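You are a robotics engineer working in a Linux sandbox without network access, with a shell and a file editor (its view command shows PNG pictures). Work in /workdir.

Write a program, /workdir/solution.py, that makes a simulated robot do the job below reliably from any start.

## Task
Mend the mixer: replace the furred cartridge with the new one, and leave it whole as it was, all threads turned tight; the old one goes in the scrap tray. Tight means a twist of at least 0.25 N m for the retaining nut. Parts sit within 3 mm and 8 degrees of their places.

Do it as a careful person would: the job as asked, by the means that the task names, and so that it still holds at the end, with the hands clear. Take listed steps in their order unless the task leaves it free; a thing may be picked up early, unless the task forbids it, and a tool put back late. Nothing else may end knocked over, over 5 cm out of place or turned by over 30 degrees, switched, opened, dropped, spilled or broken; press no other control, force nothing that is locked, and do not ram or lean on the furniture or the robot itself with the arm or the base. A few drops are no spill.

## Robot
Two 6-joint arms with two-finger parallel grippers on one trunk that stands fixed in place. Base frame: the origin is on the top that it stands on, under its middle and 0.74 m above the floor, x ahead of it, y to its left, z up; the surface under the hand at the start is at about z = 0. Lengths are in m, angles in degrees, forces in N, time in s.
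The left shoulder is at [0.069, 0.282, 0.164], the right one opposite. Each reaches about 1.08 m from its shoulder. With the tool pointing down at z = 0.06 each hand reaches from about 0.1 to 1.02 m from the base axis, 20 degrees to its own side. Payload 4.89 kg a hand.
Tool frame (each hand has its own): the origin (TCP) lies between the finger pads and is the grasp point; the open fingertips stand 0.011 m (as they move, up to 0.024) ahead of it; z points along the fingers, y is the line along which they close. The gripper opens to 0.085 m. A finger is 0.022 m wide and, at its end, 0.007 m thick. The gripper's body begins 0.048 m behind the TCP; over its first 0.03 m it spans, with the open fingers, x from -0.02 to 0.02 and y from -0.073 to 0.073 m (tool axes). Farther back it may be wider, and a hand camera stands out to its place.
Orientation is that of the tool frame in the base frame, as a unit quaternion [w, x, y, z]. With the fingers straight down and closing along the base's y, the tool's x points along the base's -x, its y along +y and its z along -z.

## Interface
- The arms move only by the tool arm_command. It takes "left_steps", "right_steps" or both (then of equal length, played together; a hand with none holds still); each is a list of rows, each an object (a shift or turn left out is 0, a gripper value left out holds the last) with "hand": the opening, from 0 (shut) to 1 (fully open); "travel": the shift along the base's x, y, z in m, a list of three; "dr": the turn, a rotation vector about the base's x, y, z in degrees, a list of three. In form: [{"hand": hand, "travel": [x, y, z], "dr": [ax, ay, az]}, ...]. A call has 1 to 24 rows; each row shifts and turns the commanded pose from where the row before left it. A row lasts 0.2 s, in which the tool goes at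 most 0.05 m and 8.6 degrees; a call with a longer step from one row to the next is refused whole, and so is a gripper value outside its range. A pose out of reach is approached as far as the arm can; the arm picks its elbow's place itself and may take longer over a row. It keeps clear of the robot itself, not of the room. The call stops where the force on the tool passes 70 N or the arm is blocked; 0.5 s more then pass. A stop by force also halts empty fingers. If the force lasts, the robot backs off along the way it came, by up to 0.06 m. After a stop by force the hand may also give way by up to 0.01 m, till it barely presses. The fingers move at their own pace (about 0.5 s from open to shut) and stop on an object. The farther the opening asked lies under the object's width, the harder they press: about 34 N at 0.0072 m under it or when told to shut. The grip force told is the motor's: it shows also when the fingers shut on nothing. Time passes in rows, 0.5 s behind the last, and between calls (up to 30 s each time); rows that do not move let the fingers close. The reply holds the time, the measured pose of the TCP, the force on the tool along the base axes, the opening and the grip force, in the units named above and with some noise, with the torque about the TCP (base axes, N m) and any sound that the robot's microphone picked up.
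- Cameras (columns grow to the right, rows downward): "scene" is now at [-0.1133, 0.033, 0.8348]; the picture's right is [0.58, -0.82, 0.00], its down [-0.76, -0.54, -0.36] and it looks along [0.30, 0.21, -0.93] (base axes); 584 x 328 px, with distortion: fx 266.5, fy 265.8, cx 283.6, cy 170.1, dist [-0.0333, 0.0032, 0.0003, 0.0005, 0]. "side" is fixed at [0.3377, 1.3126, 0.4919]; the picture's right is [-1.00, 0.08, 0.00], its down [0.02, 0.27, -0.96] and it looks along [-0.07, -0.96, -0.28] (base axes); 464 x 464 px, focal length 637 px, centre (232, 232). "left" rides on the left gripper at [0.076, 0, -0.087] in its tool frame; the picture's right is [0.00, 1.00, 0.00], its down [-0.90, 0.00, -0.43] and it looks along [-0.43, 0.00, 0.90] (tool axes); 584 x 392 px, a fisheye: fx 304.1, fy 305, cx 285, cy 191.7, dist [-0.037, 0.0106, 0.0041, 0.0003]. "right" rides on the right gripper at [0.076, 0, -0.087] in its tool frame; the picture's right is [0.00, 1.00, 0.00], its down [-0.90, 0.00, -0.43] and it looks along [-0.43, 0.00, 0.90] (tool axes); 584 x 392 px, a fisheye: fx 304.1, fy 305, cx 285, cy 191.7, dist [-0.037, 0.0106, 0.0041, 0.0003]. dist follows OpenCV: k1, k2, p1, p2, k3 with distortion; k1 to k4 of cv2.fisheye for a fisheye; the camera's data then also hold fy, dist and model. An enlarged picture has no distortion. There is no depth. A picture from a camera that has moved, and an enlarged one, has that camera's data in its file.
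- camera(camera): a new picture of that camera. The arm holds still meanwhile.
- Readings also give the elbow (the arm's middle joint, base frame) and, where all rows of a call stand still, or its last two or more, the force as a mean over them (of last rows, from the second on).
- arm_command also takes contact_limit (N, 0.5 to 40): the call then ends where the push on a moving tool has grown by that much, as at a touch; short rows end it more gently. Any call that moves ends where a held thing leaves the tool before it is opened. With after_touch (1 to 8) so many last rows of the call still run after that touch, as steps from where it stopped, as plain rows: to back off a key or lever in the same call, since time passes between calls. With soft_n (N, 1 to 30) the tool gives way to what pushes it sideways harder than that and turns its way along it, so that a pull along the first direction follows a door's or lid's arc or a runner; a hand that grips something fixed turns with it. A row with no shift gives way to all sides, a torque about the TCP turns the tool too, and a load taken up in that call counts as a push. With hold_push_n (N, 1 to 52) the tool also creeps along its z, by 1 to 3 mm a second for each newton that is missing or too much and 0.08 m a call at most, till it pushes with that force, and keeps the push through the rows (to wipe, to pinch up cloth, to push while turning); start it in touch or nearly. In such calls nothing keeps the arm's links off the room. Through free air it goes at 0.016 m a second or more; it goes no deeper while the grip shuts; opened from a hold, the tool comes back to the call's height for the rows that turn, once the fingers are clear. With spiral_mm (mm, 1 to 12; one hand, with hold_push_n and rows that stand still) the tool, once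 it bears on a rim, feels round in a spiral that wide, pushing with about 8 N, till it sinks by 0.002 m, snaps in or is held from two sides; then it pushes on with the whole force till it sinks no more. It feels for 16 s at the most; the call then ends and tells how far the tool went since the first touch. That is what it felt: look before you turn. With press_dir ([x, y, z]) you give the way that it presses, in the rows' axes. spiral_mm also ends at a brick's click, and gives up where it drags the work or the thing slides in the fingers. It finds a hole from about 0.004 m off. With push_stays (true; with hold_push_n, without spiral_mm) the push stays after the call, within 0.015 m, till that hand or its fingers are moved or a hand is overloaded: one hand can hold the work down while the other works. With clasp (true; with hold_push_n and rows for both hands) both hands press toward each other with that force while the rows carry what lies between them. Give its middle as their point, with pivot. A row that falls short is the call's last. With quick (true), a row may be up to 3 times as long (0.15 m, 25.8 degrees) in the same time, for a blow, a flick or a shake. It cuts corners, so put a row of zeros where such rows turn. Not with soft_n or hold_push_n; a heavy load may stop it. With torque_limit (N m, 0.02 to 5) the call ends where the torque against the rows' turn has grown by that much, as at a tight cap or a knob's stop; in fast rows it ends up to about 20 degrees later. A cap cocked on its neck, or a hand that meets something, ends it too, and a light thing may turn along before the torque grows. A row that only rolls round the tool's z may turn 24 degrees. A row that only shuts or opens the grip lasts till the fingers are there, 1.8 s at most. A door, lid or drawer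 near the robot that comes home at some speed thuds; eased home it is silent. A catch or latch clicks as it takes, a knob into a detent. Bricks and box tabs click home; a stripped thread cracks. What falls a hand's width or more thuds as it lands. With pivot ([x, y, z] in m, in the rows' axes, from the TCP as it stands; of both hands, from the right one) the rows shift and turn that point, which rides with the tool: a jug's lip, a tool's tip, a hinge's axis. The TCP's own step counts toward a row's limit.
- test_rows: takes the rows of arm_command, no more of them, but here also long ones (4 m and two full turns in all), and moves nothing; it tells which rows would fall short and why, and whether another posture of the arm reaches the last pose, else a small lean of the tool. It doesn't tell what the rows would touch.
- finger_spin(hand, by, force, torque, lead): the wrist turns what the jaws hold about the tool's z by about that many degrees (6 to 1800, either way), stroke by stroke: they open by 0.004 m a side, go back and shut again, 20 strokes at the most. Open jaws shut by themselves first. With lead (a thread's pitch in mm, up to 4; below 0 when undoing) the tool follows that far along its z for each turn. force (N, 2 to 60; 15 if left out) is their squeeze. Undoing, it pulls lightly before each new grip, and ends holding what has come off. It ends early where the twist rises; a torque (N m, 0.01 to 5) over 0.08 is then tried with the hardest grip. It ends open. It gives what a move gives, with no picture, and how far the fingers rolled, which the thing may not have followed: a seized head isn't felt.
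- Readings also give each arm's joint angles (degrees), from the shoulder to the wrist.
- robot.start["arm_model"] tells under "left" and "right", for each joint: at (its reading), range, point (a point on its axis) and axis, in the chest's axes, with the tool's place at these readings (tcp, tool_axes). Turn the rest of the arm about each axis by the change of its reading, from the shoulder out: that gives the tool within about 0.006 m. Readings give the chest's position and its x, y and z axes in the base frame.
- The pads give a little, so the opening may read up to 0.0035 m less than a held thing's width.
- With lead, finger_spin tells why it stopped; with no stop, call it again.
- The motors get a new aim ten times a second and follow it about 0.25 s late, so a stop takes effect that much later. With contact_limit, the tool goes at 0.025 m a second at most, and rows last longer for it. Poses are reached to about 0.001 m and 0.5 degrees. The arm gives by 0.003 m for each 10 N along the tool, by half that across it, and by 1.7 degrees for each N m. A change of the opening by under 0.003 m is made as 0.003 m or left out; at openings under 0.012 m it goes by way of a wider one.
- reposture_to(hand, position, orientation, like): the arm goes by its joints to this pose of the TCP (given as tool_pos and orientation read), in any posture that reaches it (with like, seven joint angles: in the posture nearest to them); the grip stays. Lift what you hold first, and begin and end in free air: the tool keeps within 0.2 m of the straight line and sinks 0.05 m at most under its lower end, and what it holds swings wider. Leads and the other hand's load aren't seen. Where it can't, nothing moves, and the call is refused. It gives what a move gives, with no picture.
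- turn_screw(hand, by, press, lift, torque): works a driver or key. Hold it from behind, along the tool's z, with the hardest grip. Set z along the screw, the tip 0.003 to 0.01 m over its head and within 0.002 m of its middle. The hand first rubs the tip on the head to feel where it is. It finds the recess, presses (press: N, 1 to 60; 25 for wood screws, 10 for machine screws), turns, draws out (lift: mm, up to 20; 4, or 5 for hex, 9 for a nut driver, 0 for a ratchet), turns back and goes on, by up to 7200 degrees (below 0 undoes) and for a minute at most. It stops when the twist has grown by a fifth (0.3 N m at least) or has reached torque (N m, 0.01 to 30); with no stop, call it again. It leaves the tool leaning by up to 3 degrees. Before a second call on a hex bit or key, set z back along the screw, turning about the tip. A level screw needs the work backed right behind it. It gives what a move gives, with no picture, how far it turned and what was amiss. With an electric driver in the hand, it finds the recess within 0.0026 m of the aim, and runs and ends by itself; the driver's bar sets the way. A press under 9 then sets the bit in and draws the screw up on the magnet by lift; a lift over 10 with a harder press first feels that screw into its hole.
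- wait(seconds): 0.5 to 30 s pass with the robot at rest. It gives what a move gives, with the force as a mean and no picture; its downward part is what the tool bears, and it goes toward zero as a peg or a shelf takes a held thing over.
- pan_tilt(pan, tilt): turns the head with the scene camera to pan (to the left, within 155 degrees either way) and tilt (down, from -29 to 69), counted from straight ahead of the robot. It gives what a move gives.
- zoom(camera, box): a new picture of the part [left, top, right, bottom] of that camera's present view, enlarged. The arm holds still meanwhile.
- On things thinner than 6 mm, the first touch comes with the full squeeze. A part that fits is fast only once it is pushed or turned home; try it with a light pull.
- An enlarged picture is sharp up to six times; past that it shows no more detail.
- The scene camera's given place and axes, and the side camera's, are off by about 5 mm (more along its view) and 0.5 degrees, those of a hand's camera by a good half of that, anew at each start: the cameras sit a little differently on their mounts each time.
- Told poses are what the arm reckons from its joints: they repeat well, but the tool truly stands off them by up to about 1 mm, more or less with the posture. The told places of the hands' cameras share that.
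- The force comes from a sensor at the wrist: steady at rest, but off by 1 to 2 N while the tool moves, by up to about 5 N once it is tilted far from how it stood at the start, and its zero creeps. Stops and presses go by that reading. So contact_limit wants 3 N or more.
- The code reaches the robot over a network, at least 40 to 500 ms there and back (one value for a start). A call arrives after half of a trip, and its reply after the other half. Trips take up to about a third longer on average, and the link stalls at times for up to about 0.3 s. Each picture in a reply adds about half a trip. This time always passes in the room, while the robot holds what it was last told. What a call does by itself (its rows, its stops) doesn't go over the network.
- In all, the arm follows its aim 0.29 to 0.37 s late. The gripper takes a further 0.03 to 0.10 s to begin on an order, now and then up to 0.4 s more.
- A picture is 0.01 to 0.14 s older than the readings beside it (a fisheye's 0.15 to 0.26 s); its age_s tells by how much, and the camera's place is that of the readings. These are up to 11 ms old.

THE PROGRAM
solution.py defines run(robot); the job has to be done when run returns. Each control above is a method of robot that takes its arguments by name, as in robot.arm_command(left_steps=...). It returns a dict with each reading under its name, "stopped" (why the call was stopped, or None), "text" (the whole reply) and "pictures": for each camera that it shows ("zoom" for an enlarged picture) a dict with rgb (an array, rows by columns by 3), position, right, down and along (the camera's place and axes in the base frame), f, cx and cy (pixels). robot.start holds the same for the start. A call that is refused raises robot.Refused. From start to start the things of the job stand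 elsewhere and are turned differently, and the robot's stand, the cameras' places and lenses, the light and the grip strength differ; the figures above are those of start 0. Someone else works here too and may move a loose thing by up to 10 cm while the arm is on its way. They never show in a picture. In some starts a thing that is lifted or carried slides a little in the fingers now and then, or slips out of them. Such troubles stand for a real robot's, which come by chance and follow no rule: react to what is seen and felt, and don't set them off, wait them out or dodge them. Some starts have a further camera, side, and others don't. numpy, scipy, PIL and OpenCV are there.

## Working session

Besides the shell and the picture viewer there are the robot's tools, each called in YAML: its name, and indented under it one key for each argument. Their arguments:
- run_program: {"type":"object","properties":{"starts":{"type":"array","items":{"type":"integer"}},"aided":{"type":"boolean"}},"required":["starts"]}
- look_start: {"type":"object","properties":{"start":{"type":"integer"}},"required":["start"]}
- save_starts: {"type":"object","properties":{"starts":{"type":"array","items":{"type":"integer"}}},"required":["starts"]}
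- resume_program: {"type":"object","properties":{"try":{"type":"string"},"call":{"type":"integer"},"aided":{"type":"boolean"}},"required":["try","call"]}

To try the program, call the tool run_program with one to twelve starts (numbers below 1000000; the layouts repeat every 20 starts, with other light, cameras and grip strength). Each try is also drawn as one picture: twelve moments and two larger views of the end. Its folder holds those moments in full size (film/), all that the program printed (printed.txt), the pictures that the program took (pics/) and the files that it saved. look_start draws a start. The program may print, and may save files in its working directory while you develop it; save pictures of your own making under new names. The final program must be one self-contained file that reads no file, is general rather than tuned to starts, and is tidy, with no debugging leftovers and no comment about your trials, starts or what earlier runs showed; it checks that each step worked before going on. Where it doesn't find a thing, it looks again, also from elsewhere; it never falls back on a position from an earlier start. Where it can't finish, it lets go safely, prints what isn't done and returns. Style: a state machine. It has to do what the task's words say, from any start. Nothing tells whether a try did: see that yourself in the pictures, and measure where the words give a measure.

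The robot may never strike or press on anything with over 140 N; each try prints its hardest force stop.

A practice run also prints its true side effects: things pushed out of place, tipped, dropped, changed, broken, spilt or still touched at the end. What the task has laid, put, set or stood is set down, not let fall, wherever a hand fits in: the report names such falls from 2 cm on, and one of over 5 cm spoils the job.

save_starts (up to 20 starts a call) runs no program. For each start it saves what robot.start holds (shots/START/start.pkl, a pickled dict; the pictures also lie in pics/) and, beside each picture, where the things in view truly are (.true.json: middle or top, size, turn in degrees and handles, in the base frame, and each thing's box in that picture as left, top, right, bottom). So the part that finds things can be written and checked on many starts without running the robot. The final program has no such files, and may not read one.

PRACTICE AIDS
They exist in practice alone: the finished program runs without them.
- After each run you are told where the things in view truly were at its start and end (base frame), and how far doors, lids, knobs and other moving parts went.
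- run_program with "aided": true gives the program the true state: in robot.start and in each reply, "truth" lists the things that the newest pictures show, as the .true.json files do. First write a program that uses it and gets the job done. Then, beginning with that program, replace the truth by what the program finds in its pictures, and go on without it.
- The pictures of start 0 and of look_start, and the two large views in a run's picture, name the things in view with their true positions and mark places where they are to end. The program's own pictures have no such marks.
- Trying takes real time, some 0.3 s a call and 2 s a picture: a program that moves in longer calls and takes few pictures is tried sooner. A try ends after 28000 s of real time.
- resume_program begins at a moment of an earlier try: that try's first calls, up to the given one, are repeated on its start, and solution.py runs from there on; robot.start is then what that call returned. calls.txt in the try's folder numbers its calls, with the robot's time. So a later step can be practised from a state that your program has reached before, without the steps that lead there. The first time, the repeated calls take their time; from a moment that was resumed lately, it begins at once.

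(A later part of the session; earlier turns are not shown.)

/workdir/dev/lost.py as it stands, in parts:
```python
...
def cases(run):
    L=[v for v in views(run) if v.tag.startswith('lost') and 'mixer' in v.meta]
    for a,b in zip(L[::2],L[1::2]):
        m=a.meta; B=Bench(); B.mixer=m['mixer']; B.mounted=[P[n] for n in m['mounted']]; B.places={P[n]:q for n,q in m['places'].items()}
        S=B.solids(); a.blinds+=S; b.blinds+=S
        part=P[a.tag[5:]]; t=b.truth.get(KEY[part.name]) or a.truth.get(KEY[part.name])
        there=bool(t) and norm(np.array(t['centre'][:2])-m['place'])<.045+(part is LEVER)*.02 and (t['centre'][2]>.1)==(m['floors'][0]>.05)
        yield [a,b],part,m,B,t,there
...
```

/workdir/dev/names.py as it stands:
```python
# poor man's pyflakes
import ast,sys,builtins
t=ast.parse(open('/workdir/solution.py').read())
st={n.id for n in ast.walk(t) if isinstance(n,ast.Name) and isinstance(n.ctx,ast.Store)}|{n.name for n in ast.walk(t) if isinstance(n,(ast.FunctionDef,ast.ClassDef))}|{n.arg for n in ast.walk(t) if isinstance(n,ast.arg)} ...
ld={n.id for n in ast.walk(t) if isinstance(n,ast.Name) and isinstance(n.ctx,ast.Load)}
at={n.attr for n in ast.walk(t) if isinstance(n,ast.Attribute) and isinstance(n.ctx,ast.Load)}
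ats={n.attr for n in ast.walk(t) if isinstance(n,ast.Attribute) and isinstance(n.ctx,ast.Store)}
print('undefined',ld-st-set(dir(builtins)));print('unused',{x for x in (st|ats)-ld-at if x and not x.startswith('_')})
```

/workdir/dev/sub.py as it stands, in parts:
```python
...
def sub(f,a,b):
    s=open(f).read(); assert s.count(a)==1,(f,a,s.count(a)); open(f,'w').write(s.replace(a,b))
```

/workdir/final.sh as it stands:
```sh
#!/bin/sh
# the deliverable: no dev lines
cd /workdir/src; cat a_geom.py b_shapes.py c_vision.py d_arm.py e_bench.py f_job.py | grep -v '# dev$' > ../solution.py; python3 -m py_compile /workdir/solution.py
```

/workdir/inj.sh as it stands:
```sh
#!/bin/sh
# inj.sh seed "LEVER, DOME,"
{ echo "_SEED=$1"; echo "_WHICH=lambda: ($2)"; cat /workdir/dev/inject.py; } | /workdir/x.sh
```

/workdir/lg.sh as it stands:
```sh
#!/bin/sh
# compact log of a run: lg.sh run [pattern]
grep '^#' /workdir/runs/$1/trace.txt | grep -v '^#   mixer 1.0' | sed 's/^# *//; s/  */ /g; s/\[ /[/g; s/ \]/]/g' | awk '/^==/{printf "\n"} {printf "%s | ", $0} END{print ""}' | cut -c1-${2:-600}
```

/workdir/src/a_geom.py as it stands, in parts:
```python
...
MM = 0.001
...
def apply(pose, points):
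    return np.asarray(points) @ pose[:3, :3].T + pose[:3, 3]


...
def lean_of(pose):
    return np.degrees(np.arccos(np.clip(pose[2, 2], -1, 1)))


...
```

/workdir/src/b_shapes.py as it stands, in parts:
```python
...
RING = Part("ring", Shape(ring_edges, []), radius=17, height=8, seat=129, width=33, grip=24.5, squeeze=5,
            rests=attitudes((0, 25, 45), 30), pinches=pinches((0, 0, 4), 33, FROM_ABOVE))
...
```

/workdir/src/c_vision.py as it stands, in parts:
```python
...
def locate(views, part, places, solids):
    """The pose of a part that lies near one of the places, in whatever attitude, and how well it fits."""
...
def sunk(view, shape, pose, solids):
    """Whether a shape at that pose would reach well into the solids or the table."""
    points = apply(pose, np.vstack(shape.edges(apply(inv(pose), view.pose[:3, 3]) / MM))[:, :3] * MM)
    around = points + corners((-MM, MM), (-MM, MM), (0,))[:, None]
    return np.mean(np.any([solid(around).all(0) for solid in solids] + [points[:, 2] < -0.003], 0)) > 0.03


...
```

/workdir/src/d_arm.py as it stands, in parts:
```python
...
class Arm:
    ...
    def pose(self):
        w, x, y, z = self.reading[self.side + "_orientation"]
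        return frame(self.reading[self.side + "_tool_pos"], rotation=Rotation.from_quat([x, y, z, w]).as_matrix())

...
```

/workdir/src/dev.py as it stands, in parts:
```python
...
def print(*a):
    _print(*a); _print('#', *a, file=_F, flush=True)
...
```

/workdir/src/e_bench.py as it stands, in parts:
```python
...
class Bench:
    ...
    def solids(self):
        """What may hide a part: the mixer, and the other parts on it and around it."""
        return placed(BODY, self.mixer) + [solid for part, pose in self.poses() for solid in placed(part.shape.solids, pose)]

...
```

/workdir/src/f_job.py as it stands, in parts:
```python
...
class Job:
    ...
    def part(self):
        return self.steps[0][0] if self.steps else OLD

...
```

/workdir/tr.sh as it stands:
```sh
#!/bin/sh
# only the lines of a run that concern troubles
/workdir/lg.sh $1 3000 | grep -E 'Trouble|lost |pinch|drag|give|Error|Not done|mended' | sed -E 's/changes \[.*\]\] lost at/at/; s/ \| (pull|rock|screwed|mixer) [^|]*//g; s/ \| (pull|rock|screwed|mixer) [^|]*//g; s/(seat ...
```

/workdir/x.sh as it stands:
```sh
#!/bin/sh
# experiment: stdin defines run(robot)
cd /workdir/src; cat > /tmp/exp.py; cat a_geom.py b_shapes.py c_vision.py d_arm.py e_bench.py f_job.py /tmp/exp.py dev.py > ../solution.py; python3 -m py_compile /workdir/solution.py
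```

```bash
cd /workdir && sed -n 321,620p src/f_job.py; cat dev/inject.py; cat dev/sub.py
```

```text
    def resume(self):
        """Goes on from where things are."""
        bench, right, part = self.bench, self.right, self.part
        LOG('==', part.name, self.steps[0][1] if self.steps else 'end', right.reading['time'], 'call', self.robot.n)  # dev
        if right.load in bench.mounted:
            right.release()
        if self.left.load:
            return self.lay_down
        if not self.parked:
            return self.park
        if not self.surveyed:
            return self.survey
        if not self.calibrated:
            return self.calibrate
        if not self.steps:
            return self.finish
        if right.load:
            return self.lay_down if part is OLD or right.held[2, 2] < -0.8 else self.hand_over
        if part in bench.mounted:
            return self.unfasten if self.dismantling else self.fasten
        if part not in bench.places:
            return self.search
        if not self.dismantling:
            return self.pick_up
        self.steps.pop(0)
        return self.resume

    def park(self):
        self.left.move(backed(self.left.pose, 0.04))
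        self.swing_left(AWAY)
        self.parked = True
        return self.resume

    def survey(self):
        for pan in (0, 12, -12):
            self.pan = pan
            view = self.overview()
            TAG(view, 'survey')  # dev
            if self.bench.survey(view):
                self.surveyed = True
                return self.resume
        raise Trouble("the mixer and its trays are not all seen")

    def calibrate(self):
        """Finds how the cameras of the right hand and the head sit on their mounts, from three looks at the mixer."""
        arm, bench, views = self.right, self.bench, []
        self.travel(arm, bench.mixer @ downward((0, 0, 0.25), 0), rest=2)
        roll = arm.roll(arm.pose)
        for turn in (0, 72, -144) if abs(roll) < 95 else -np.sign(roll) * np.array([0, 72, 72]):
            if turn:
                arm.spin(turn)
                arm.play([{}])
            views.append(arm.look(apply(bench.mixer, np.vstack([PLATE_BOX, corners((-0.03, 0.03), (-0.03, 0.03), (0.18,))]))))
            TAG(views[-1], 'cal')  # dev
        mixer, quality, change = fit(views, WHOLE_MIXER, bench.mixer, (15, 15, 0.1, 0.15, 0.15, 3), 0.018, (3, 3, 5, 0.4, 0.4, 0.4))
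        LOG('cal', round(quality, 2), (change[:3, 3] * 1000).round(1), rotation_between(np.eye(4), change).round(2), mixer[:3, 3], round(yaw_of(mixer), 1))  # dev
        arm.spin(roll - arm.roll(arm.pose))
        if quality < 0.7:
            raise Moved("the mixer is not where it was")
        arm.mount, self.head_error = arm.mount @ change, frame((mixer - bench.mixer)[:3, 3])
        self.calibrated, self.surveyed = True, False
        return self.resume

    def unfasten(self):
        arm, part = self.right, self.part
        self.see_seated(part)
        if part is NUT:
            self.unscrew()
        else:
            self.take(arm, part, part.grasp, self.bench.seat(part) @ part.grasp.pose)
        if part in (LEVER, DOME):
            self.pull()
        self.lift(0.012)
        self.bench.mounted.remove(part)
        arm.rise_to(STEM_TOP + 0.008 + part.grasp.pose[2, 3])
        if part is NUT:
            arm.spin(30 - arm.roll(arm.pose))
        return self.lay_down

    def lay_down(self):
        arm = self.left if self.left.load else self.right
        part = arm.load
        if part is OLD:
            self.see_scrap()
        spot = self.choose_spot(arm)
        self.travel(arm, raised(spot, 0.035) @ inv(arm.held), rest=1)
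        if arm is self.right:
            self.see_held()
        if arm.feel(raised(spot, 0.008) @ inv(arm.held), 4, 0.005):
            self.bench.strays.append(Prism(level(spot, 0), 0, 0, 0, 0.03, 0.04))
            raise Trouble(f"something lies where the {part.name} was to go")
        if not arm.feel(raised(spot, -0.012) @ inv(arm.held), 4, 0.001):
            raise Trouble(f"the {part.name} does not reach the table")
        pose = arm.pose @ arm.held
        LOG('  laid', spot[:3, 3].round(3), ((pose - spot)[:3, 3] * 1000).round(1), round(yaw_of(arm.pose)))  # dev
        arm.release()
        self.bench.places[part] = frame([*pose[:2, 3], spot[2, 3]], rotation=spot[:3, :3])
        arm.move(backed(arm.pose, 0.045))
        return self.resume

    def pick_up(self):
        arm, part = self.right, self.part
        pose = self.see_standing(part, self.bench.places.pop(part))
        if part is NEW:
            pose = self.see_lug(pose)
        choice = self.choose_grasp(part, pose, [part.grasp, *part.pinches])
        self.take(arm, part, choice.grasp, choice.pose)
        upright = choice.grasp is part.grasp
        if upright and part in (NEW, LEVER):
            arm.held = inv(choice.pose) @ pose
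        self.lift(0.012)
        return self.put_on if upright else self.resume

    def put_on(self):
        arm, part = self.right, self.part
        self.see_mixer(yaw_of(arm.pose) - yaw_of(arm.pose @ arm.held))
        if not self.see_held():
            raise Trouble(f"the {part.name} is not seen in the fingers")
        goal = self.bench.seat(part) @ inv(arm.held)
        arm.move(raised(goal, (0.131 if part is NEW else STEM_TOP + 0.004) - part.seat), rest=1)
        for limit in (6, 8, 10, 12):
            arm.feel(raised(goal, -0.004), limit, 0.0025)
            LOG('  seat', ((arm.pose - goal)[:3, 3] * 1000).round(1), arm.push)  # dev
            if arm.height - goal[2, 3] < part.play:
                arm.release()
                self.bench.mounted.append(part)
                arm.rise_to(OVER_MIXER)
                return self.fasten
            arm.shift(0.002)
        self.lift(0.02)
        raise Trouble(f"the {part.name} does not go on")

    def fasten(self):
        arm, part = self.right, self.part
        if part in (NUT, DOME, LEVER):
            self.see_seated(part)
        if part in (DOME, LEVER):
            self.press_home(part)
        if part is NUT:
            self.screw()
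            arm.rise_to(OVER_MIXER)
            arm.spin(arm.roll(self.bench.mixer @ NUT.grasp.pose) - arm.roll(arm.pose))
        return self.inspect

    def inspect(self):
        part = self.part
        if self.see_seated(part) > 0.002:
            self.steps.insert(0, (part, "off"))
            raise Trouble(f"the {part.name} does not sit home")
        self.steps.pop(0)
        return self.resume

    def search(self):
        """Looks for a part that has slipped or been moved: where the table has changed, on the mixer, and all around."""
        bench, part = self.bench, self.part
        view = self.overview()
        TAG(view, 'scene ' + part.name)  # dev
        changes = Map(view, 0.012).changes(bench.table, bench.solids())
        likely = ([(place, (0.002, PLATE_TOP)) for place in changes]
                  + [(bench.mixer[:2, 3], (part.seat, part.seat + 0.012, part.seat + 0.025))])
        around = [(self.lost_at + shift[:2], (0.002, PLATE_TOP)) for shift in corners((0, 0.07, -0.07), (0, 0.07, -0.07), (0,))]
        LOG('  changes', np.round(changes, 3).tolist(), 'lost at', self.lost_at)  # dev
        sightings = [(None, 0.8 * part.sure)]
        for place, floors in sorted(likely, key=lambda spot: norm(spot[0] - self.lost_at)) + around:
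            with suppress(Cramped):
                sightings.append(self.see_lost(part, place, floors))
            self.found, quality = best(sightings)
            if quality > part.sure:
                break
        if self.found is None:
            raise Trouble(f"the {part.name} is not to be found")
        self.lost_at = apply(self.found, part.middle)[:2]
        return self.retrieve

    def retrieve(self):
        """Deals with the found part by how it lies."""
        bench, part, pose = self.bench, self.part, self.found
        if bench.on_seat(part, pose):
            bench.mounted.append(part)
        elif part is OLD and bench.in_scrap(part, pose) and self.troubles[part] > 2:
            bench.places[part] = pose
        elif part is not OLD and lean_of(pose) < 8 and pose[2, 3] < PLATE_TOP + 0.004 and self.troubles[part] < 2:
            bench.places[part] = level(pose, min((0, TRAY_FLOOR, PLATE_TOP), key=lambda floor: abs(floor - pose[2, 3])))
        else:
            try:
                choice = self.choose_grasp(part, pose, part.pinches)
            except Cramped:
                return self.drag
            LOG('  pinch', choice.grasp.pose[:3, 3], choice.grasp.pose[:3, 2], 'tool', choice.pose[:3, 2], round(yaw_of(choice.pose)))  # dev
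            self.take(self.right, part, choice.grasp, choice.pose)
            self.lift(0.04)
        return self.resume

    def drag(self):
        """Draws a part that the fingers cannot get round into the open, with the fingertips on it."""
        arm, part, opening = self.right, self.part, 0.013
        middle = apply(self.found, (0, 0, min(part.height / 2, 0.015)))
        top = np.r_[middle[:2], apply(self.found, part.box)[:, 2].max()]
        goal = self.choose(arm, [Option(abs(pitch) / 30 + abs(yaw - 180) / 400,
                                        frame(top, yaw) @ turned((0, pitch, 0)) @ downward((0, 0, FINGERTIP), 0), opening, None)
                                 for yaw in range(0, 360, 15) for pitch in (0, 15, -15, 30, -30)], f"get at the {part.name}").pose
        way = self.bench.way_out(middle)
        LOG('  drag', top, way, goal[:3, 2], round(yaw_of(goal)))  # dev
        self.travel(arm, backed(goal, 0.02), opening)
        if arm.feel(backed(goal, -0.035), 4, 0.003):
            arm.play(arm.rows([frame(way) @ arm.pose], 0.005), hold_push_n=5)
        arm.move(backed(arm.pose, 0.06))
        self.lost_at = middle[:2] + way[:2]
        raise Trouble(f"the {part.name} lay too close to something to be taken")

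    def hand_over(self):
        """The left hand takes from its top a part that the right holds from below or from the side."""
        left, right, part = self.left, self.right, self.part
        options = []
        for roll in range(0, 360, 30):
            for turn in right.grasp.turns:
                pose = MEETING @ frame(yaw=roll)
                give, take = pose @ inv(right.held), pose @ frame(yaw=turn) @ part.grasp.pose
                if right.spans(give) and left.spans(take) and give[2, 2] < 0.3:
                    cameras = norm((give @ right.mount - take @ left.mount)[:3, 3])
                    options.append(((abs(right.roll(give)) + abs(left.roll(take))) / 400 + give[2, 2] - 5 * cameras, give, turn))
        if not options:
            raise Trouble(f"the hands find no way to turn the {part.name} over")
        _, give, turn = min(options, key=lambda option: option[0])
        LOG('  give', give[:3, 2], round(right.roll(give)), turn)  # dev
        self.travel(right, downward(MEETING[:3, 3] - (0, 0.1, 0), 180))
        right.move(give, rest=2)
        self.see_held()
        self.parked = False
        self.swing_left(NEAR)
        take = right.pose @ right.held @ frame(yaw=turn) @ part.grasp.pose
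        left.move(backed(take, 0.12))
        self.take(left, part, part.grasp, take)
        right.release()
        right.move(backed(right.pose, 0.08), downward((0.40, -0.22, 0.55), 180))
        left.move(downward(MEETING[:3, 3], 180))
        return self.lay_down

    def finish(self):
        """Makes sure that the old cartridge is still in the scrap tray, and takes the hand away."""
        bench = self.bench
        self.see_scrap()
        pose = bench.places[OLD]
        view = self.right.look(apply(pose, grown(OLD.box, 0.04)))
        pose, quality = find(view, OLD.shape, [pose], 0.03, (3, 3, 3, 4, 4, 10))
        TAG(view, 'finish', pose=pose); LOG('  finish', round(quality, 2), (pose[:3, 3] * 1000).round(1))  # dev
        if quality < 0.45 or not bench.in_scrap(OLD, pose):
            del bench.places[OLD]
            self.steps.append((OLD, "off"))
            raise Trouble("the old cartridge is not seen in the scrap tray")
        self.right.rise_to(0.3)
        print("The mixer is mended.")

    def give_up(self):
        """Puts down what is held, takes the hands away and tells what is left to do."""
        for arm in (self.left, self.right):
            with suppress(Trouble, self.robot.Refused):
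                if arm.load and arm.load not in self.bench.mounted:
                    self.lay_down()
            with suppress(Trouble, self.robot.Refused):
                if arm.load:
                    arm.feel(raised(arm.pose, -arm.height), 4, 0.004)
                    arm.release()
                arm.rise_to(OVER_MIXER)
        left = [f"take the {part.name} off" if way == "off" else f"put the {part.name} on" for part, way in self.steps]
        print("Not done:", ", ".join(left) or "the last look into the scrap tray")

    def run(self):
        state = self.resume
        while state:
            try:
                state = state()
            except (Trouble, self.robot.Refused) as trouble:
                print(f"Trouble: {trouble}")
                self.troubles[self.part] += 1
                self.surveyed &= not isinstance(trouble, Moved)
                if state not in (self.search, self.retrieve, self.drag):
                    self.lost_at = (self.right if self.parked else self.left).pose[:2, 3]
                state = self.resume if self.troubles[self.part] < ATTEMPTS else self.give_up
        LOG('end', self.right.reading['time'])  # dev


def run(robot):
    Job(robot).run()
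_JOB = []
def INJECT(r, k):
    job = _JOB[0]; arm = job.right; rows = k.get('right_steps')
    key = arm.load and job.steps and (arm.load.name, job.steps[0][1])
    if rows and key in _PLAN and len(k) == 1 and arm.load not in job.bench.mounted and sum(norm(x.get('travel', [0])) for x in rows) > 0.09:
        j = int(_PLAN.pop(key) * (len(rows) - 1))
        rows = rows[:j] + [dict(rows[j], hand=arm.share(arm.opening + 0.01))] + rows[j + 1:j + 2]
        out = dict(r.arm_command(right_steps=rows)); out['stopped'] = 'INJECTED: the held thing left the tool'
        LOG('  inject', out['right_tool_pos'])
        return out
    return r.arm_command(**k)
def run(robot):
    global _PLAN
    rng = np.random.default_rng(int(robot.start['pictures']['scene']['rgb'][::7, ::7].sum()) + _SEED)
    _PLAN = {(p.name, 'off' if p is OLD else 'on' if p is NEW else str(rng.choice(['off', 'on']))): rng.uniform() for p in _WHICH()}
    _JOB.append(Job(robot)); _JOB[0].run()
A,B,C,D,E,F,V=[f'/workdir/src/{x}.py' for x in ('a_geom','b_shapes','c_vision','d_arm','e_bench','f_job','dev')]
def sub(f,a,b):
    s=open(f).read(); assert s.count(a)==1,(f,a,s.count(a)); open(f,'w').write(s.replace(a,b))
```

```bash
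cd /workdir && cat dev/lost.py dev/neg.py dev/load.py; ls runs | tail -30
```

```text
from load import *
import re
KEY={'lever':'tap lever','dome':'dome cover','nut':'retaining nut','ring':'thrust ring','old cartridge':'furred cartridge','new cartridge':'new cartridge'}
P={p.name:p for p in (LEVER,DOME,NUT,RING,OLD,NEW)}
def cases(run):
    L=[v for v in views(run) if v.tag.startswith('lost') and 'mixer' in v.meta]
    for a,b in zip(L[::2],L[1::2]):
        m=a.meta; B=Bench(); B.mixer=m['mixer']; B.mounted=[P[n] for n in m['mounted']]; B.places={P[n]:q for n,q in m['places'].items()}
        S=B.solids(); a.blinds+=S; b.blinds+=S
        part=P[a.tag[5:]]; t=b.truth.get(KEY[part.name]) or a.truth.get(KEY[part.name])
        there=bool(t) and norm(np.array(t['centre'][:2])-m['place'])<.045+(part is LEVER)*.02 and (t['centre'][2]>.1)==(m['floors'][0]>.05)
        yield [a,b],part,m,B,t,there
def one(run):
    out=[]
    for V,part,m,B,t,there in cases(run):
        t0=time.time(); p,q=locate(V,part,[np.r_[m['place'],f] for f in m['floors']],B.solids())
        e=norm(apply(p,part.middle)-t['centre'])*1000 if t else -1
        out.append(f"{part.name[:5]} {'S' if m['floors'][0]>.05 else 'T'}{'+' if there else '-'} q{q:.2f} e{e:.0f} l{lean_of(p):.0f}/{t['tilt'] if t else ''} {time.time()-t0:.0f}s")
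    return run+': '+' | '.join(out)
if __name__=='__main__':
    from multiprocessing import Pool
    cv2.setNumThreads(1)
    for s in Pool(2).imap(one,sys.argv[1:]): print(s,flush=True)
from lost import *
def one(run):
    out=[]
    for V,part,m,B,t,there in cases(run):
        if m['floors'][0]>.05: 
            if part is LEVER: continue
            p,q=locate(V,part,[np.r_[m['place'],f] for f in m['floors']],B.solids()); out.append(f"{part.name[:4]} S{'+' if there else '-'} {q:.2f}"); continue
        p,q=locate(V,part,[np.r_[m['place'],f] for f in m['floors']],B.solids()); s=f"\n {part.name[:4]} T+ {q:.2f} l{lean_of(p):.0f} neg:"
        B.places[part]=p; S=placed(part.shape.solids,p)
        for v in V: v.blinds+=S
        for o in (DOME,NUT,RING,NEW):
            if o is not part: s+=f" {o.name[:3]} {locate(V,o,[np.r_[m['place'],f] for f in m['floors']],B.solids())[1]:.2f}"
        out.append(s)
    return run+': '+' | '.join(out)
if __name__=='__main__':
    from multiprocessing import Pool
    cv2.setNumThreads(1)
    for s in Pool(2).imap(one,sys.argv[1:]): print(s,flush=True)
import pickle,os,sys,glob,time
from PIL import Image
for f in ('a_geom','b_shapes','c_vision','d_arm','e_bench'): exec(open(f'/workdir/src/{f}.py').read())
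def LOG(*a): print(*a)
np.set_printoptions(precision=3,suppress=True,linewidth=170)
def views(run):
    run=glob.glob(f'/workdir/runs/{run}*')[0]
    L=pickle.load(open(run+'/views.pkl','rb'));out=[]
    files=sorted(f for f in glob.glob(run+'/pics/*_zoom.png'))
    import json
    J=[json.load(open(f[:-3]+'json')) for f in files]
    k=0
    for m in L:
        for j in range(k,len(files)):
            d=J[j]
            if abs(d.get('f',d.get('focal_px',0))-m['f'])<.06: break
        else: continue
        k=j+1
        v=View(dict(rgb=np.array(Image.open(files[j]).convert('RGB')),f=m['f'],cx=m['cx'],cy=m['cy']),m['cam'].copy());v.meta=m;v.file=files[j];v.tag=m.get('tag') or ''
        r=m['reading'];side=m.get('side','right')
        if r and v.tag!='survey' and 'scene' not in v.tag:
            w,x,y,z=r[side+'_orientation'];v.tool=m.get('tool',frame(r[side+'_tool_pos'],rotation=Rotation.from_quat([x,y,z,w]).as_matrix()))
            half=r[side+'_gripper_width']/2
            fingers = [block(-0.0125, 0.0125, y, y + 0.012, -0.03, 0.026) for y in (half + 0.0003, -half - 0.0123)]
            links = [block(-0.022, 0.022, y, y + 0.04, -0.08, -0.005) for y in (half + 0.0003, -half - 0.0403)]
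            v.blinds=placed(fingers+links,v.tool)
        v.truth={t['name']:t for t in m['truth'] or []}
        out.append(v)
    return out
def tagged(V,t): return [v for v in V if v.tag==t][0]
def draw(v,shape,pose,reach=.0006,z=2):
    im=cv2.resize(np.array(Image.open(v.file).convert('RGB')),None,fx=z,fy=z,interpolation=cv2.INTER_CUBIC)
    E=shape.visible(v,pose)
    if len(E):
        px,_,_=drawn(v,pose,E);q,n,w=match(v,pose,E,reach)
        for a,b,c in zip(px,q,w):
            ok=c>0 and norm(a-b)<max(.7,.00035*v.scale(pose[:3,3]))
            cv2.circle(im,tuple(int(t) for t in (a+.5)*z),2,(0,255,0) if ok else (255,0,255),-1)
    return im
def sheet(ims,out,cols=3,size=520):
    ims=[cv2.resize(i,(size,int(size*i.shape[0]/i.shape[1])),interpolation=cv2.INTER_AREA) for i in ims]
    W=np.zeros((size*((len(ims)+cols-1)//cols),size*cols,3),np.uint8)
    for k,i in enumerate(ims): W[k//cols*size:k//cols*size+i.shape[0],k%cols*size:k%cols*size+size]=i[:size]
    Image.fromarray(W).save('/workdir/v/'+out)
024_start7
025_start1
026_start1
026_start3
026_start4
026_start5
026_start6
026_start7
027_start10
027_start11
027_start2
027_start3
027_start4
027_start7
027_start8
027_start9
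028_start1
029_start13
029_start14
029_start15
029_start17
029_start18
029_start8
030_start18
030_start4
030_start9
031_start18
031_start2
031_start3
031_start6
```

```bash
cd /workdir && ./final.sh && python3 dev/names.py; wc -l solution.py
```

```text
undefined set()
unused set()
1458 solution.py
```

run_program:
  starts: [28,37,38]

```text
start 28: the program ran to its end; ended at 489 s after 291 calls; force stops 0; side effects: none; picture: runs/032_start28/film.png
truly, at the start (base frame, m): guest room mixer middle [0.194, 0.119, 0.064], turned -63.0 degrees; new cartridge middle [0.269, 0.339, 0.038], turned -75.0 degrees; dome cover middle [0.215, 0.13, 0.131], turned -63.0 degrees; tap lever middle [0.185, 0.115, 0.167], turned -63.0 degrees; scrap top [0.251, -0.15, 0.004], turned -90.0 degrees; mixer leaflet middle [0.53, 0.336, 0.133], turned -92.0 degrees
truly, at the end (base frame, m): guest room mixer middle [0.194, 0.119, 0.064], turned -63.0 degrees; new cartridge middle [0.214, 0.13, 0.133], turned -63.0 degrees; dome cover middle [0.215, 0.13, 0.131], turned -63.0 degrees; tap lever middle [0.185, 0.114, 0.167], turned -63.0 degrees; furred cartridge middle [0.25, -0.148, 0.038], turned -89.0 degrees; scrap top [0.251, -0.15, 0.004], turned -90.0 degrees; scrap tray middle [0.251, -0.15, 0.015], turned -90.0 degrees; plant bay light switch middle [0.41, -0.505, 0.344], turned to 18.0 degrees (shut 0.0, open 18.0); tape carton middle [0.21, -0.41, 0.021], turned -79.0 degrees
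truly, parts that move: plant bay light switch turns from 0 (shut) to 18 (open) degrees: 18 at the start, 18 to 18 on the way, 18 at the end
Trouble: the lever is not where it was
The mixer is mended.

start 37: the program ran to its end; ended at 421 s after 279 calls; force stops 0; side effects: none; picture: runs/032_start37/film.png
truly, at the start (base frame, m): guest room mixer middle [0.21, 0.057, 0.064], turned -88.0 degrees; new cartridge middle [0.299, 0.36, 0.038], turned -106.0 degrees; dome cover middle [0.234, 0.057, 0.131], turned -88.0 degrees; tap lever middle [0.2, 0.056, 0.167], turned -88.0 degrees; scrap top [0.362, -0.216, 0.004], turned -67.0 degrees; plant bay light switch middle [0.46, -0.505, 0.344], turned to 18.0 degrees (shut 0.0, open 18.0); scrap tray middle [0.362, -0.216, 0.015], turned -67.0 degrees; mixer leaflet middle [0.542, 0.403, 0.133], turned -84.0 degrees
truly, at the end (base frame, m): guest room mixer middle [0.209, 0.057, 0.064], turned -92.0 degrees; new cartridge middle [0.232, 0.057, 0.133], turned -92.0 degrees; dome cover middle [0.233, 0.056, 0.131], turned -93.0 degrees; tap lever middle [0.199, 0.058, 0.167], turned -92.0 degrees; furred cartridge middle [0.363, -0.216, 0.038], turned -90.0 degrees; scrap top [0.362, -0.216, 0.004], turned -67.0 degrees; scrap tray middle [0.362, -0.216, 0.015], turned -67.0 degrees; plant bay light switch middle [0.46, -0.505, 0.344], turned to 18.0 degrees (shut 0.0, open 18.0); tape carton middle [0.26, -0.41, 0.021], turned -79.0 degrees
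truly, parts that move: plant bay light switch turns from 0 (shut) to 18 (open) degrees: 18 at the start, 18 to 18 on the way, 18 at the end; teal welcome box front wall turns from 90 (shut) to 0 (open) degrees: -0 at the start, -0 to -0 on the way, -0 at the end; teal welcome box wall top turns from 90 (shut) to 0 (open) degrees: 0 at the start, 0 to 0 on the way, 0 at the end; teal welcome box inner wall turns from 90 (shut) to 0 (open) degrees: 0 at the start, 0 to 0 on the way, 0 at the end
The mixer is mended.

start 38: the program ran to its end; ended at 433 s after 271 calls; force stops 0; side effects: none; picture: runs/032_start38/film.png
truly, at the start (base frame, m): guest room mixer middle [0.237, 0.133, 0.064], turned -105.0 degrees; new cartridge middle [0.273, 0.375, 0.038], turned -98.0 degrees; dome cover middle [0.26, 0.127, 0.131], turned -105.0 degrees; tap lever middle [0.227, 0.136, 0.167], turned -105.0 degrees; scrap top [0.295, -0.106, 0.004], turned -57.0 degrees; mixer leaflet middle [0.512, 0.373, 0.133], turned -97.0 degrees; plant bay light switch middle [0.46, -0.455, 0.344], turned to 18.0 degrees (shut 0.0, open 18.0); spares tray middle [0.274, 0.374, 0.006], turned -98.0 degrees
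truly, at the end (base frame, m): guest room mixer middle [0.237, 0.132, 0.064], turned -106.0 degrees; new cartridge middle [0.26, 0.126, 0.133], turned -106.0 degrees; dome cover middle [0.26, 0.126, 0.131], turned -106.0 degrees; tap lever middle [0.228, 0.135, 0.167], turned -106.0 degrees; furred cartridge middle [0.292, -0.108, 0.038], turned -90.0 degrees; scrap top [0.295, -0.106, 0.004], turned -57.0 degrees; scrap tray middle [0.295, -0.106, 0.015], turned -57.0 degrees; plant bay light switch middle [0.46, -0.455, 0.344], turned to 18.0 degrees (shut 0.0, open 18.0); tape carton middle [0.26, -0.36, 0.021], turned -79.0 degrees
truly, parts that move: plant bay light switch turns from 0 (shut) to 18 (open) degrees: 18 at the start, 18 to 18 on the way, 18 at the end
The mixer is mended.
```

View /workdir/runs/032_start37/film.png

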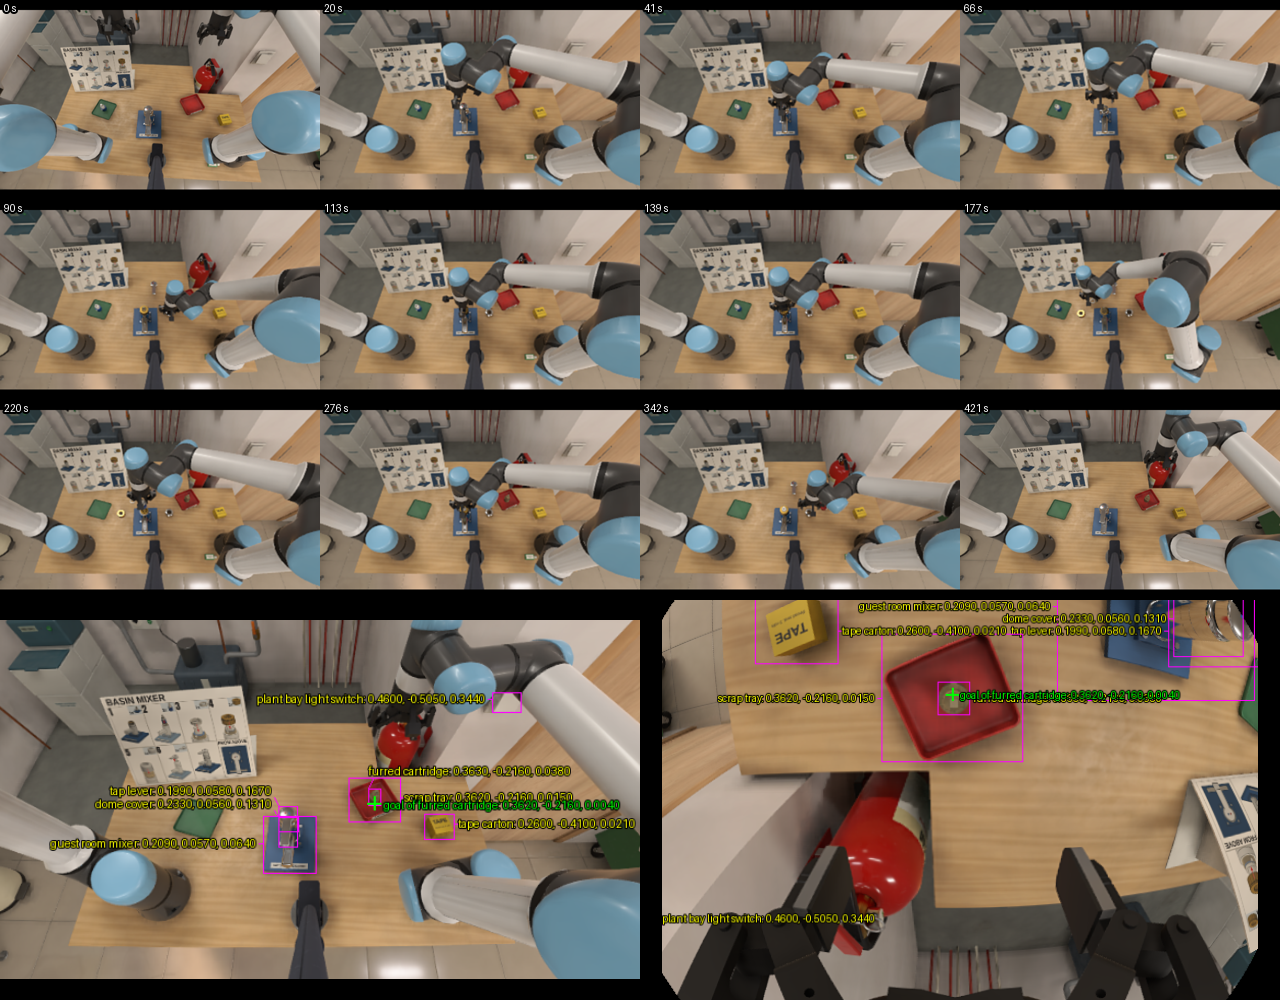

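```bash
cd /workdir && cp solution.py dev/fallback_032.py; ls runs/032_start37; cd dev && timeout 550 python3 lost.py 030_start9 030_start4 030_start18 031_start18 031_start2 031_start3 031_start6
```

```text
calls.txt
film
film.png
pics
printed.txt
solution.py
030_start9: lever S- q0.29 e280 l154/0 56s | lever T+ q0.59 e1 l0/0 44s | dome S+ q0.80 e1 l1/0 11s | dome S- q0.36 e209 l19/0 11s | dome T+ q0.82 e1 l0/0 11s | nut S+ q0.92 e0 l0/0 11s | nut S- q0.47 e320 l10/0 11s | nut T+ q0.91 e0 l1/0 10s | ring S+ q0.82 e0 l0/0 8s | ring S- q0.43 e207 l31/0 8s | ring T+ q0.93 e1 l0/0 7s | old c S+ q0.75 e1 l0/0 16s | old c S- q0.39 e298 l26/0 17s | old c T+ q0.93 e2 l0/0 14s | ring S- q0.66 e185 l9/0 7s
030_start4: lever S- q0.30 e272 l96/0 56s | lever T+ q0.74 e2 l1/0 45s | dome S+ q0.89 e1 l1/0 12s | dome S- q0.43 e212 l36/0 11s | dome T+ q0.90 e1 l0/0 10s | nut S+ q0.89 e0 l0/0 11s | nut S- q0.27 e202 l25/0 11s | nut T+ q0.88 e1 l0/0 10s | ring S+ q0.85 e0 l0/0 8s | ring S- q0.39 e200 l17/0 8s | ring T+ q1.02 e1 l0/0 7s | old c S+ q0.77 e1 l0/0 16s | old c S- q0.47 e274 l26/0 17s | old c T+ q0.91 e1 l0/0 14s | ring S- q0.52 e195 l36/0 8s
030_start18: lever S- q0.30 e267 l176/0 53s | lever T+ q0.72 e2 l1/0 42s | dome S+ q0.88 e2 l1/0 15s
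```

```bash
cd /workdir/dev && python3 - <<'E'
from sub import *
sub(C,'''    points = apply(pose, np.vstack(shape.edges(apply(inv(pose), view.pose[:3, 3]) / MM))[:, :3] * MM)
''','''    eye = apply(inv(pose), view.pose[:3, 3]) / MM
    points = apply(pose, np.vstack(shape.edges(eye) + shape.edges(eye * (-1, -1, 1)))[:, :3] * MM)
''')
s=open('lost.py').read()
s=s.replace("        t0=time.time(); p,q","        if os.environ.get('ONLY') and not part.name.startswith(tuple(os.environ['ONLY'].split(','))): continue\n        t0=time.time(); p,q")
open('lost.py','w').write(s)
E
ONLY=ring timeout 550 python3 lost.py 030_start9 030_start4 030_start18 031_start18 031_start2 031_start3 031_start6 029_start8 029_start17; uptime
```

```text
030_start9: ring S+ q0.82 e0 l0/0 8s | ring S- q0.42 e195 l42/0 8s | ring T+ q0.93 e1 l0/0 7s | ring S- q0.39 e198 l45/0 8s
030_start4: ring S+ q0.85 e0 l0/0 8s | ring S- q0.39 e200 l17/0 8s | ring T+ q1.02 e1 l0/0 7s | ring S- q0.44 e200 l25/0 8s
030_start18: 
031_start18: 
031_start2: ring T+ q0.70 e2 l10/0 7s | ring T+ q0.71 e2 l9/0 8s | ring T+ q0.69 e2 l10/0 7s | ring T+ q0.70 e2 l10/0 7s | ring T+ q0.63 e7 l0/0 7s | ring T- q0.43 e57 l53/0 6s | ring T- q0.17 e239 l25/0 6s | ring T- q0.30 e124 l76/0 7s | ring T- q0.32 e179 l0/0 7s | ring S- q0.45 e192 l0/0 7s | ring T- q0.25 e222 l61/0 7s | ring T- q0.43 e161 l28/0 6s | ring T- q0.41 e160 l25/0 7s | ring T- q0.34 e256 l54/0 7s | ring T- q0.24 e304 l50/0 7s | ring T- q0.23 e151 l45/0 7s | ring T+ q0.94 e1 l0/0 7s
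031_start3: 
 14:38:44 up  8:34,  0 users,  load average: 1.27, 1.52, 1.43
```

```bash
ps aux --sort=-%cpu | head -6 | cut -c1-160; cd /workdir; ./tr.sh 031_start6 200 | tail -12
```

```text
USER       PID %CPU %MEM    VSZ   RSS TTY      STAT START   TIME COMMAND
root         1  0.2  0.3  65392 13568 ?        S<Ll 06:04   1:22 /process_api --firecracker-init --addr 0.0.0.0:2024 --max-ws-buffer-size 32768 --block-local-co
root      6284  0.2  0.0      0     0 ?        I    14:19   0:03 [kdamond.0]
root      5728  0.0  0.0      0     0 ?        I    12:51   0:00 [kworker/1:1-virtio_vsock]
root      5746  0.0  0.0      0     0 ?        I    13:16   0:00 [kworker/0:0-cgroup_pidlist_destroy]
== lever off 26.9 | seated 0.9 | pull -15.8 0.0 []| inject [0.3005, 0.0209, 0.2046] | Trouble: the lever has slipped from the fingers | 
== lever off 44.3 | at [0.3002 0.0206] | lost [0.256 0.04] 0.002 0.28 [232. 66. 23.] lean 157 yaw -33 | lost [0.244 -0.014] 0.151 0.63 [214. 2. 168.] lean 1 yaw 151 | 
== old cartridge off 251.1 | seated 0.91 | inject [0.4058, -0.2241, 0.1997] | Trouble: the old cartridge has slipped from the fingers | 
== old cartridge off 265.9 | at [0.4058 -0.224] | lost [0.404 -0.208] 0.002 0.71 [378. -212. 22.] lean 90 yaw 28 | 
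== new cartridge on 275.9 | loose 0.83 | lug 0.96 [257.3 308.8 4.] -161.3 | inject [0.2521, 0.187, 0.163] | Trouble: the new cartridge has slipped from the fingers | 
== new cartridge on 303.7 | at [0.2522 0.1874] | lost [0.284 0.16] 0.002 0.21 [278. 170. 19.] lean 91 yaw -165 | lost [0.236 0.248] 0.002 0.74 [255. 274. 38.] lean 0 yaw 0 | 
== ring on 387.3 | loose 0.99 | inject [0.2443, -0.0151, 0.2344] | Trouble: the ring has slipped from the fingers | 
== ring on 402.5 | at [0.2443 -0.015] | lost [0.243 -0.014] 0.129 0.0 [245. -14. 134.] lean 3 yaw -150 | lost [0.26 0.032] 0.002 0.24 [274. 72. 27.] lean 46 yaw -120 | lost [0.336 -0.028] 0.002 0.17 [
== ring on 686.6 | at [0.2443 -0.015] | lost [0.243 -0.014] 0.129 0.0 [245. -14. 133.] lean 4 yaw 150 | lost [0.26 0.032] 0.002 0.36 [243. 27. 28.] lean 47 yaw -121 | lost [0.336 -0.028] 0.002 0.17 [3
== ring on 987.1 | at [0.2443 -0.015] | lost [0.243 -0.014] 0.129 0.0 [245. -14. 133.] lean 3 yaw -150 | lost [0.26 0.032] 0.002 0.27 [243. 24. 22.] lean 51 yaw -115 | lost [0.336 -0.028] 0.002 0.2 [3
== ring on 1280.2 | at [0.2443 -0.015] | lost [0.243 -0.014] 0.129 0.0 [245. -14. 133.] lean 3 yaw -150 | lost [0.26 0.032] 0.002 0.28 [288. 63. 27.] lean 47 yaw -119 | lost [0.336 -0.028] 0.002 0.21 
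== ring on 1571.5 | at [0.2443 -0.015] | lost [0.243 -0.014] 0.129 0.0 [245. -14. 133.] lean 3 yaw 150 | lost [0.336 -0.028] 0.002 0.2 [340. -17. 26.] lean 45 yaw 150 | lost [0.34 0.084] 0.002 0.0 [36
```

```bash
cd /workdir/dev && timeout 200 python3 - <<'E'
from lost import *
n=0
for V,part,m,B,t,there in cases('031_start6'):
    if part is RING and m['floors'][0]>.05:
        p,q=locate(V,part,[np.r_[m['place'],f] for f in m['floors']],B.solids()); print(round(q,2),p[:3,3],lean_of(p)); n+=1
        if n>2: break
E
cd /workdir; ./inj.sh 0 "LEVER, DOME, NUT, RING, OLD, NEW"
```

```text
0.86 [ 0.245 -0.014  0.13 ] 3.2409928805277093
0.85 [ 0.245 -0.014  0.129] 3.4737498807859644
0.87 [ 0.245 -0.014  0.129] 0.00035481152268155376
```

run_program:
  starts: [18,2,3]
  aided: true

```text
start 18: the program ran to its end; ended at 1009 s after 478 calls; force stops 0; side effects: mx worn was dropped, not set down; picture: runs/033_start18/film.png
truly, at the start (base frame, m): guest room mixer middle [0.237, 0.133, 0.064], turned -105.0 degrees; new cartridge middle [0.273, 0.375, 0.038], turned -98.0 degrees; dome cover middle [0.26, 0.127, 0.131], turned -105.0 degrees; tap lever middle [0.227, 0.136, 0.167], turned -105.0 degrees; scrap top [0.295, -0.106, 0.004], turned -57.0 degrees; mixer leaflet middle [0.512, 0.373, 0.133], turned -97.0 degrees; spares tray middle [0.274, 0.374, 0.006], turned -98.0 degrees
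truly, at the end (base frame, m): guest room mixer middle [0.237, 0.132, 0.064], turned -106.0 degrees; new cartridge middle [0.259, 0.126, 0.133], turned -105.0 degrees; dome cover middle [0.26, 0.126, 0.131], turned 75.0 degrees; tap lever middle [0.227, 0.135, 0.167], turned -106.0 degrees; furred cartridge middle [0.296, -0.101, 0.021], turned 90.0 degrees; scrap top [0.295, -0.106, 0.004], turned -57.0 degrees; scrap tray middle [0.295, -0.106, 0.015], turned -57.0 degrees; plant bay light switch middle [0.46, -0.455, 0.344], turned to 18.0 degrees (shut 0.0, open 18.0); tape carton middle [0.26, -0.36, 0.021], turned -79.0 degrees
truly, parts that move: plant bay light switch turns from 0 (shut) to 18 (open) degrees: 18 at the start, 18 to 18 on the way, 18 at the end; teal welcome box front wall turns from 90 (shut) to 0 (open) degrees: -0 at the start, -0 to -0 on the way, -0 at the end; teal welcome box back wall turns from 90 (shut) to 0 (open) degrees: -0 at the start, -0 to -0 on the way, -0 at the end; teal welcome box inner wall turns from 90 (shut) to 0 (open) degrees: 0 at the start, 0 to 0 on the way, 0 at the end; teal welcome box lid turns from 90 (shut) to 0 (open) degrees: -0 at the start, -0 to -0 on the way, -0 at the end; teal welcome box left side turns from 90 (shut) to 0 (open) degrees: 0 at the start, 0 to 0 on the way, 0 at the end
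Trouble: the lever has slipped from the fingers
Trouble: the nut has slipped from the fingers
Trouble: the old cartridge has slipped from the fingers
Trouble: the new cartridge has slipped from the fingers
Trouble: the ring has slipped from the fingers
Trouble: the dome has slipped from the fingers
The mixer is mended.

start 2: the program ran to its end; ended at 750 s after 457 calls; force stops 0; side effects: none; picture: runs/033_start2/film.png
truly, at the start (base frame, m): guest room mixer middle [0.23, 0.138, 0.064], turned -102.0 degrees; new cartridge middle [0.26, 0.36, 0.038], turned -55.0 degrees; dome cover middle [0.253, 0.133, 0.131], turned -102.0 degrees; tap lever middle [0.22, 0.141, 0.167], turned -102.0 degrees; scrap top [0.321, -0.116, 0.004], turned -107.0 degrees; mixer leaflet middle [0.585, 0.418, 0.133], turned -92.0 degrees; scrap tray middle [0.321, -0.116, 0.015], turned -107.0 degrees; plant bay light switch middle [0.46, -0.455, 0.344], turned to 18.0 degrees (shut 0.0, open 18.0)
truly, at the end (base frame, m): guest room mixer middle [0.23, 0.136, 0.064], turned -104.0 degrees; new cartridge middle [0.253, 0.13, 0.133], turned -106.0 degrees; dome cover middle [0.253, 0.13, 0.131], turned 76.0 degrees; tap lever middle [0.221, 0.139, 0.167], turned -105.0 degrees; furred cartridge middle [0.321, -0.117, 0.022], turned -90.0 degrees; scrap top [0.321, -0.116, 0.004], turned -107.0 degrees; scrap tray middle [0.321, -0.116, 0.015], turned -107.0 degrees; plant bay light switch middle [0.46, -0.455, 0.344], turned to 18.0 degrees (shut 0.0, open 18.0); tape carton middle [0.26, -0.36, 0.021], turned -79.0 degrees
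truly, parts that move: plant bay light switch turns from 0 (shut) to 18 (open) degrees: 18 at the start, 18 to 18 on the way, 18 at the end
Trouble: the lever has slipped from the fingers
Trouble: the old cartridge has slipped from the fingers
Trouble: the new cartridge has slipped from the fingers
Trouble: the ring has slipped from the fingers
Trouble: the nut has slipped from the fingers
Trouble: the dome has slipped from the fingers
The mixer is mended.

start 3: the program ran to its end; ended at 827 s after 452 calls; force stops 0; side effects: mx worn was dropped, not set down; picture: runs/033_start3/film.png
truly, at the start (base frame, m): guest room mixer middle [0.187, 0.075, 0.064], turned -146.0 degrees; new cartridge middle [0.313, 0.3, 0.038], turned -94.0 degrees; dome cover middle [0.201, 0.055, 0.131], turned -146.0 degrees; tap lever middle [0.182, 0.083, 0.167], turned -146.0 degrees; scrap top [0.32, -0.199, 0.004], turned -115.0 degrees; plant bay light switch middle [0.46, -0.455, 0.344], turned to 18.0 degrees (shut 0.0, open 18.0); scrap tray middle [0.32, -0.199, 0.015], turned -115.0 degrees; mixer leaflet middle [0.601, 0.358, 0.133], turned -90.0 degrees
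truly, at the end (base frame, m): guest room mixer middle [0.187, 0.074, 0.064], turned -147.0 degrees; new cartridge middle [0.2, 0.055, 0.133], turned -147.0 degrees; dome cover middle [0.201, 0.054, 0.131], turned -147.0 degrees; tap lever middle [0.182, 0.083, 0.167], turned -147.0 degrees; furred cartridge middle [0.319, -0.203, 0.023], turned -90.0 degrees; scrap top [0.32, -0.199, 0.004], turned -115.0 degrees; plant bay light switch middle [0.46, -0.455, 0.344], turned to 18.0 degrees (shut 0.0, open 18.0); scrap tray middle [0.32, -0.199, 0.015], turned -115.0 degrees; tape carton middle [0.26, -0.36, 0.021], turned -79.0 degrees
truly, parts that move: plant bay light switch turns from 0 (shut) to 18 (open) degrees: 18 at the start, 18 to 18 on the way, 18 at the end; teal welcome box front wall turns from 90 (shut) to 0 (open) degrees: -0 at the start, -0 to -0 on the way, -0 at the end; teal welcome box left side turns from 90 (shut) to 0 (open) degrees: 0 at the start, 0 to 0 on the way, 0 at the end; teal welcome box left front ear turns from 90 (shut) to 0 (open) degrees: 0 at the start, 0 to 0 on the way, 0 at the end
Trouble: the lever has slipped from the fingers
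Trouble: the dome has slipped from the fingers
Trouble: the nut has slipped from the fingers
Trouble: the old cartridge has slipped from the fingers
Trouble: the new cartridge has slipped from the fingers
Trouble: the ring has slipped from the fingers
Trouble: the hand finds no way to take the lever
Trouble: the lever lay too close to something to be taken
The mixer is mended.
```

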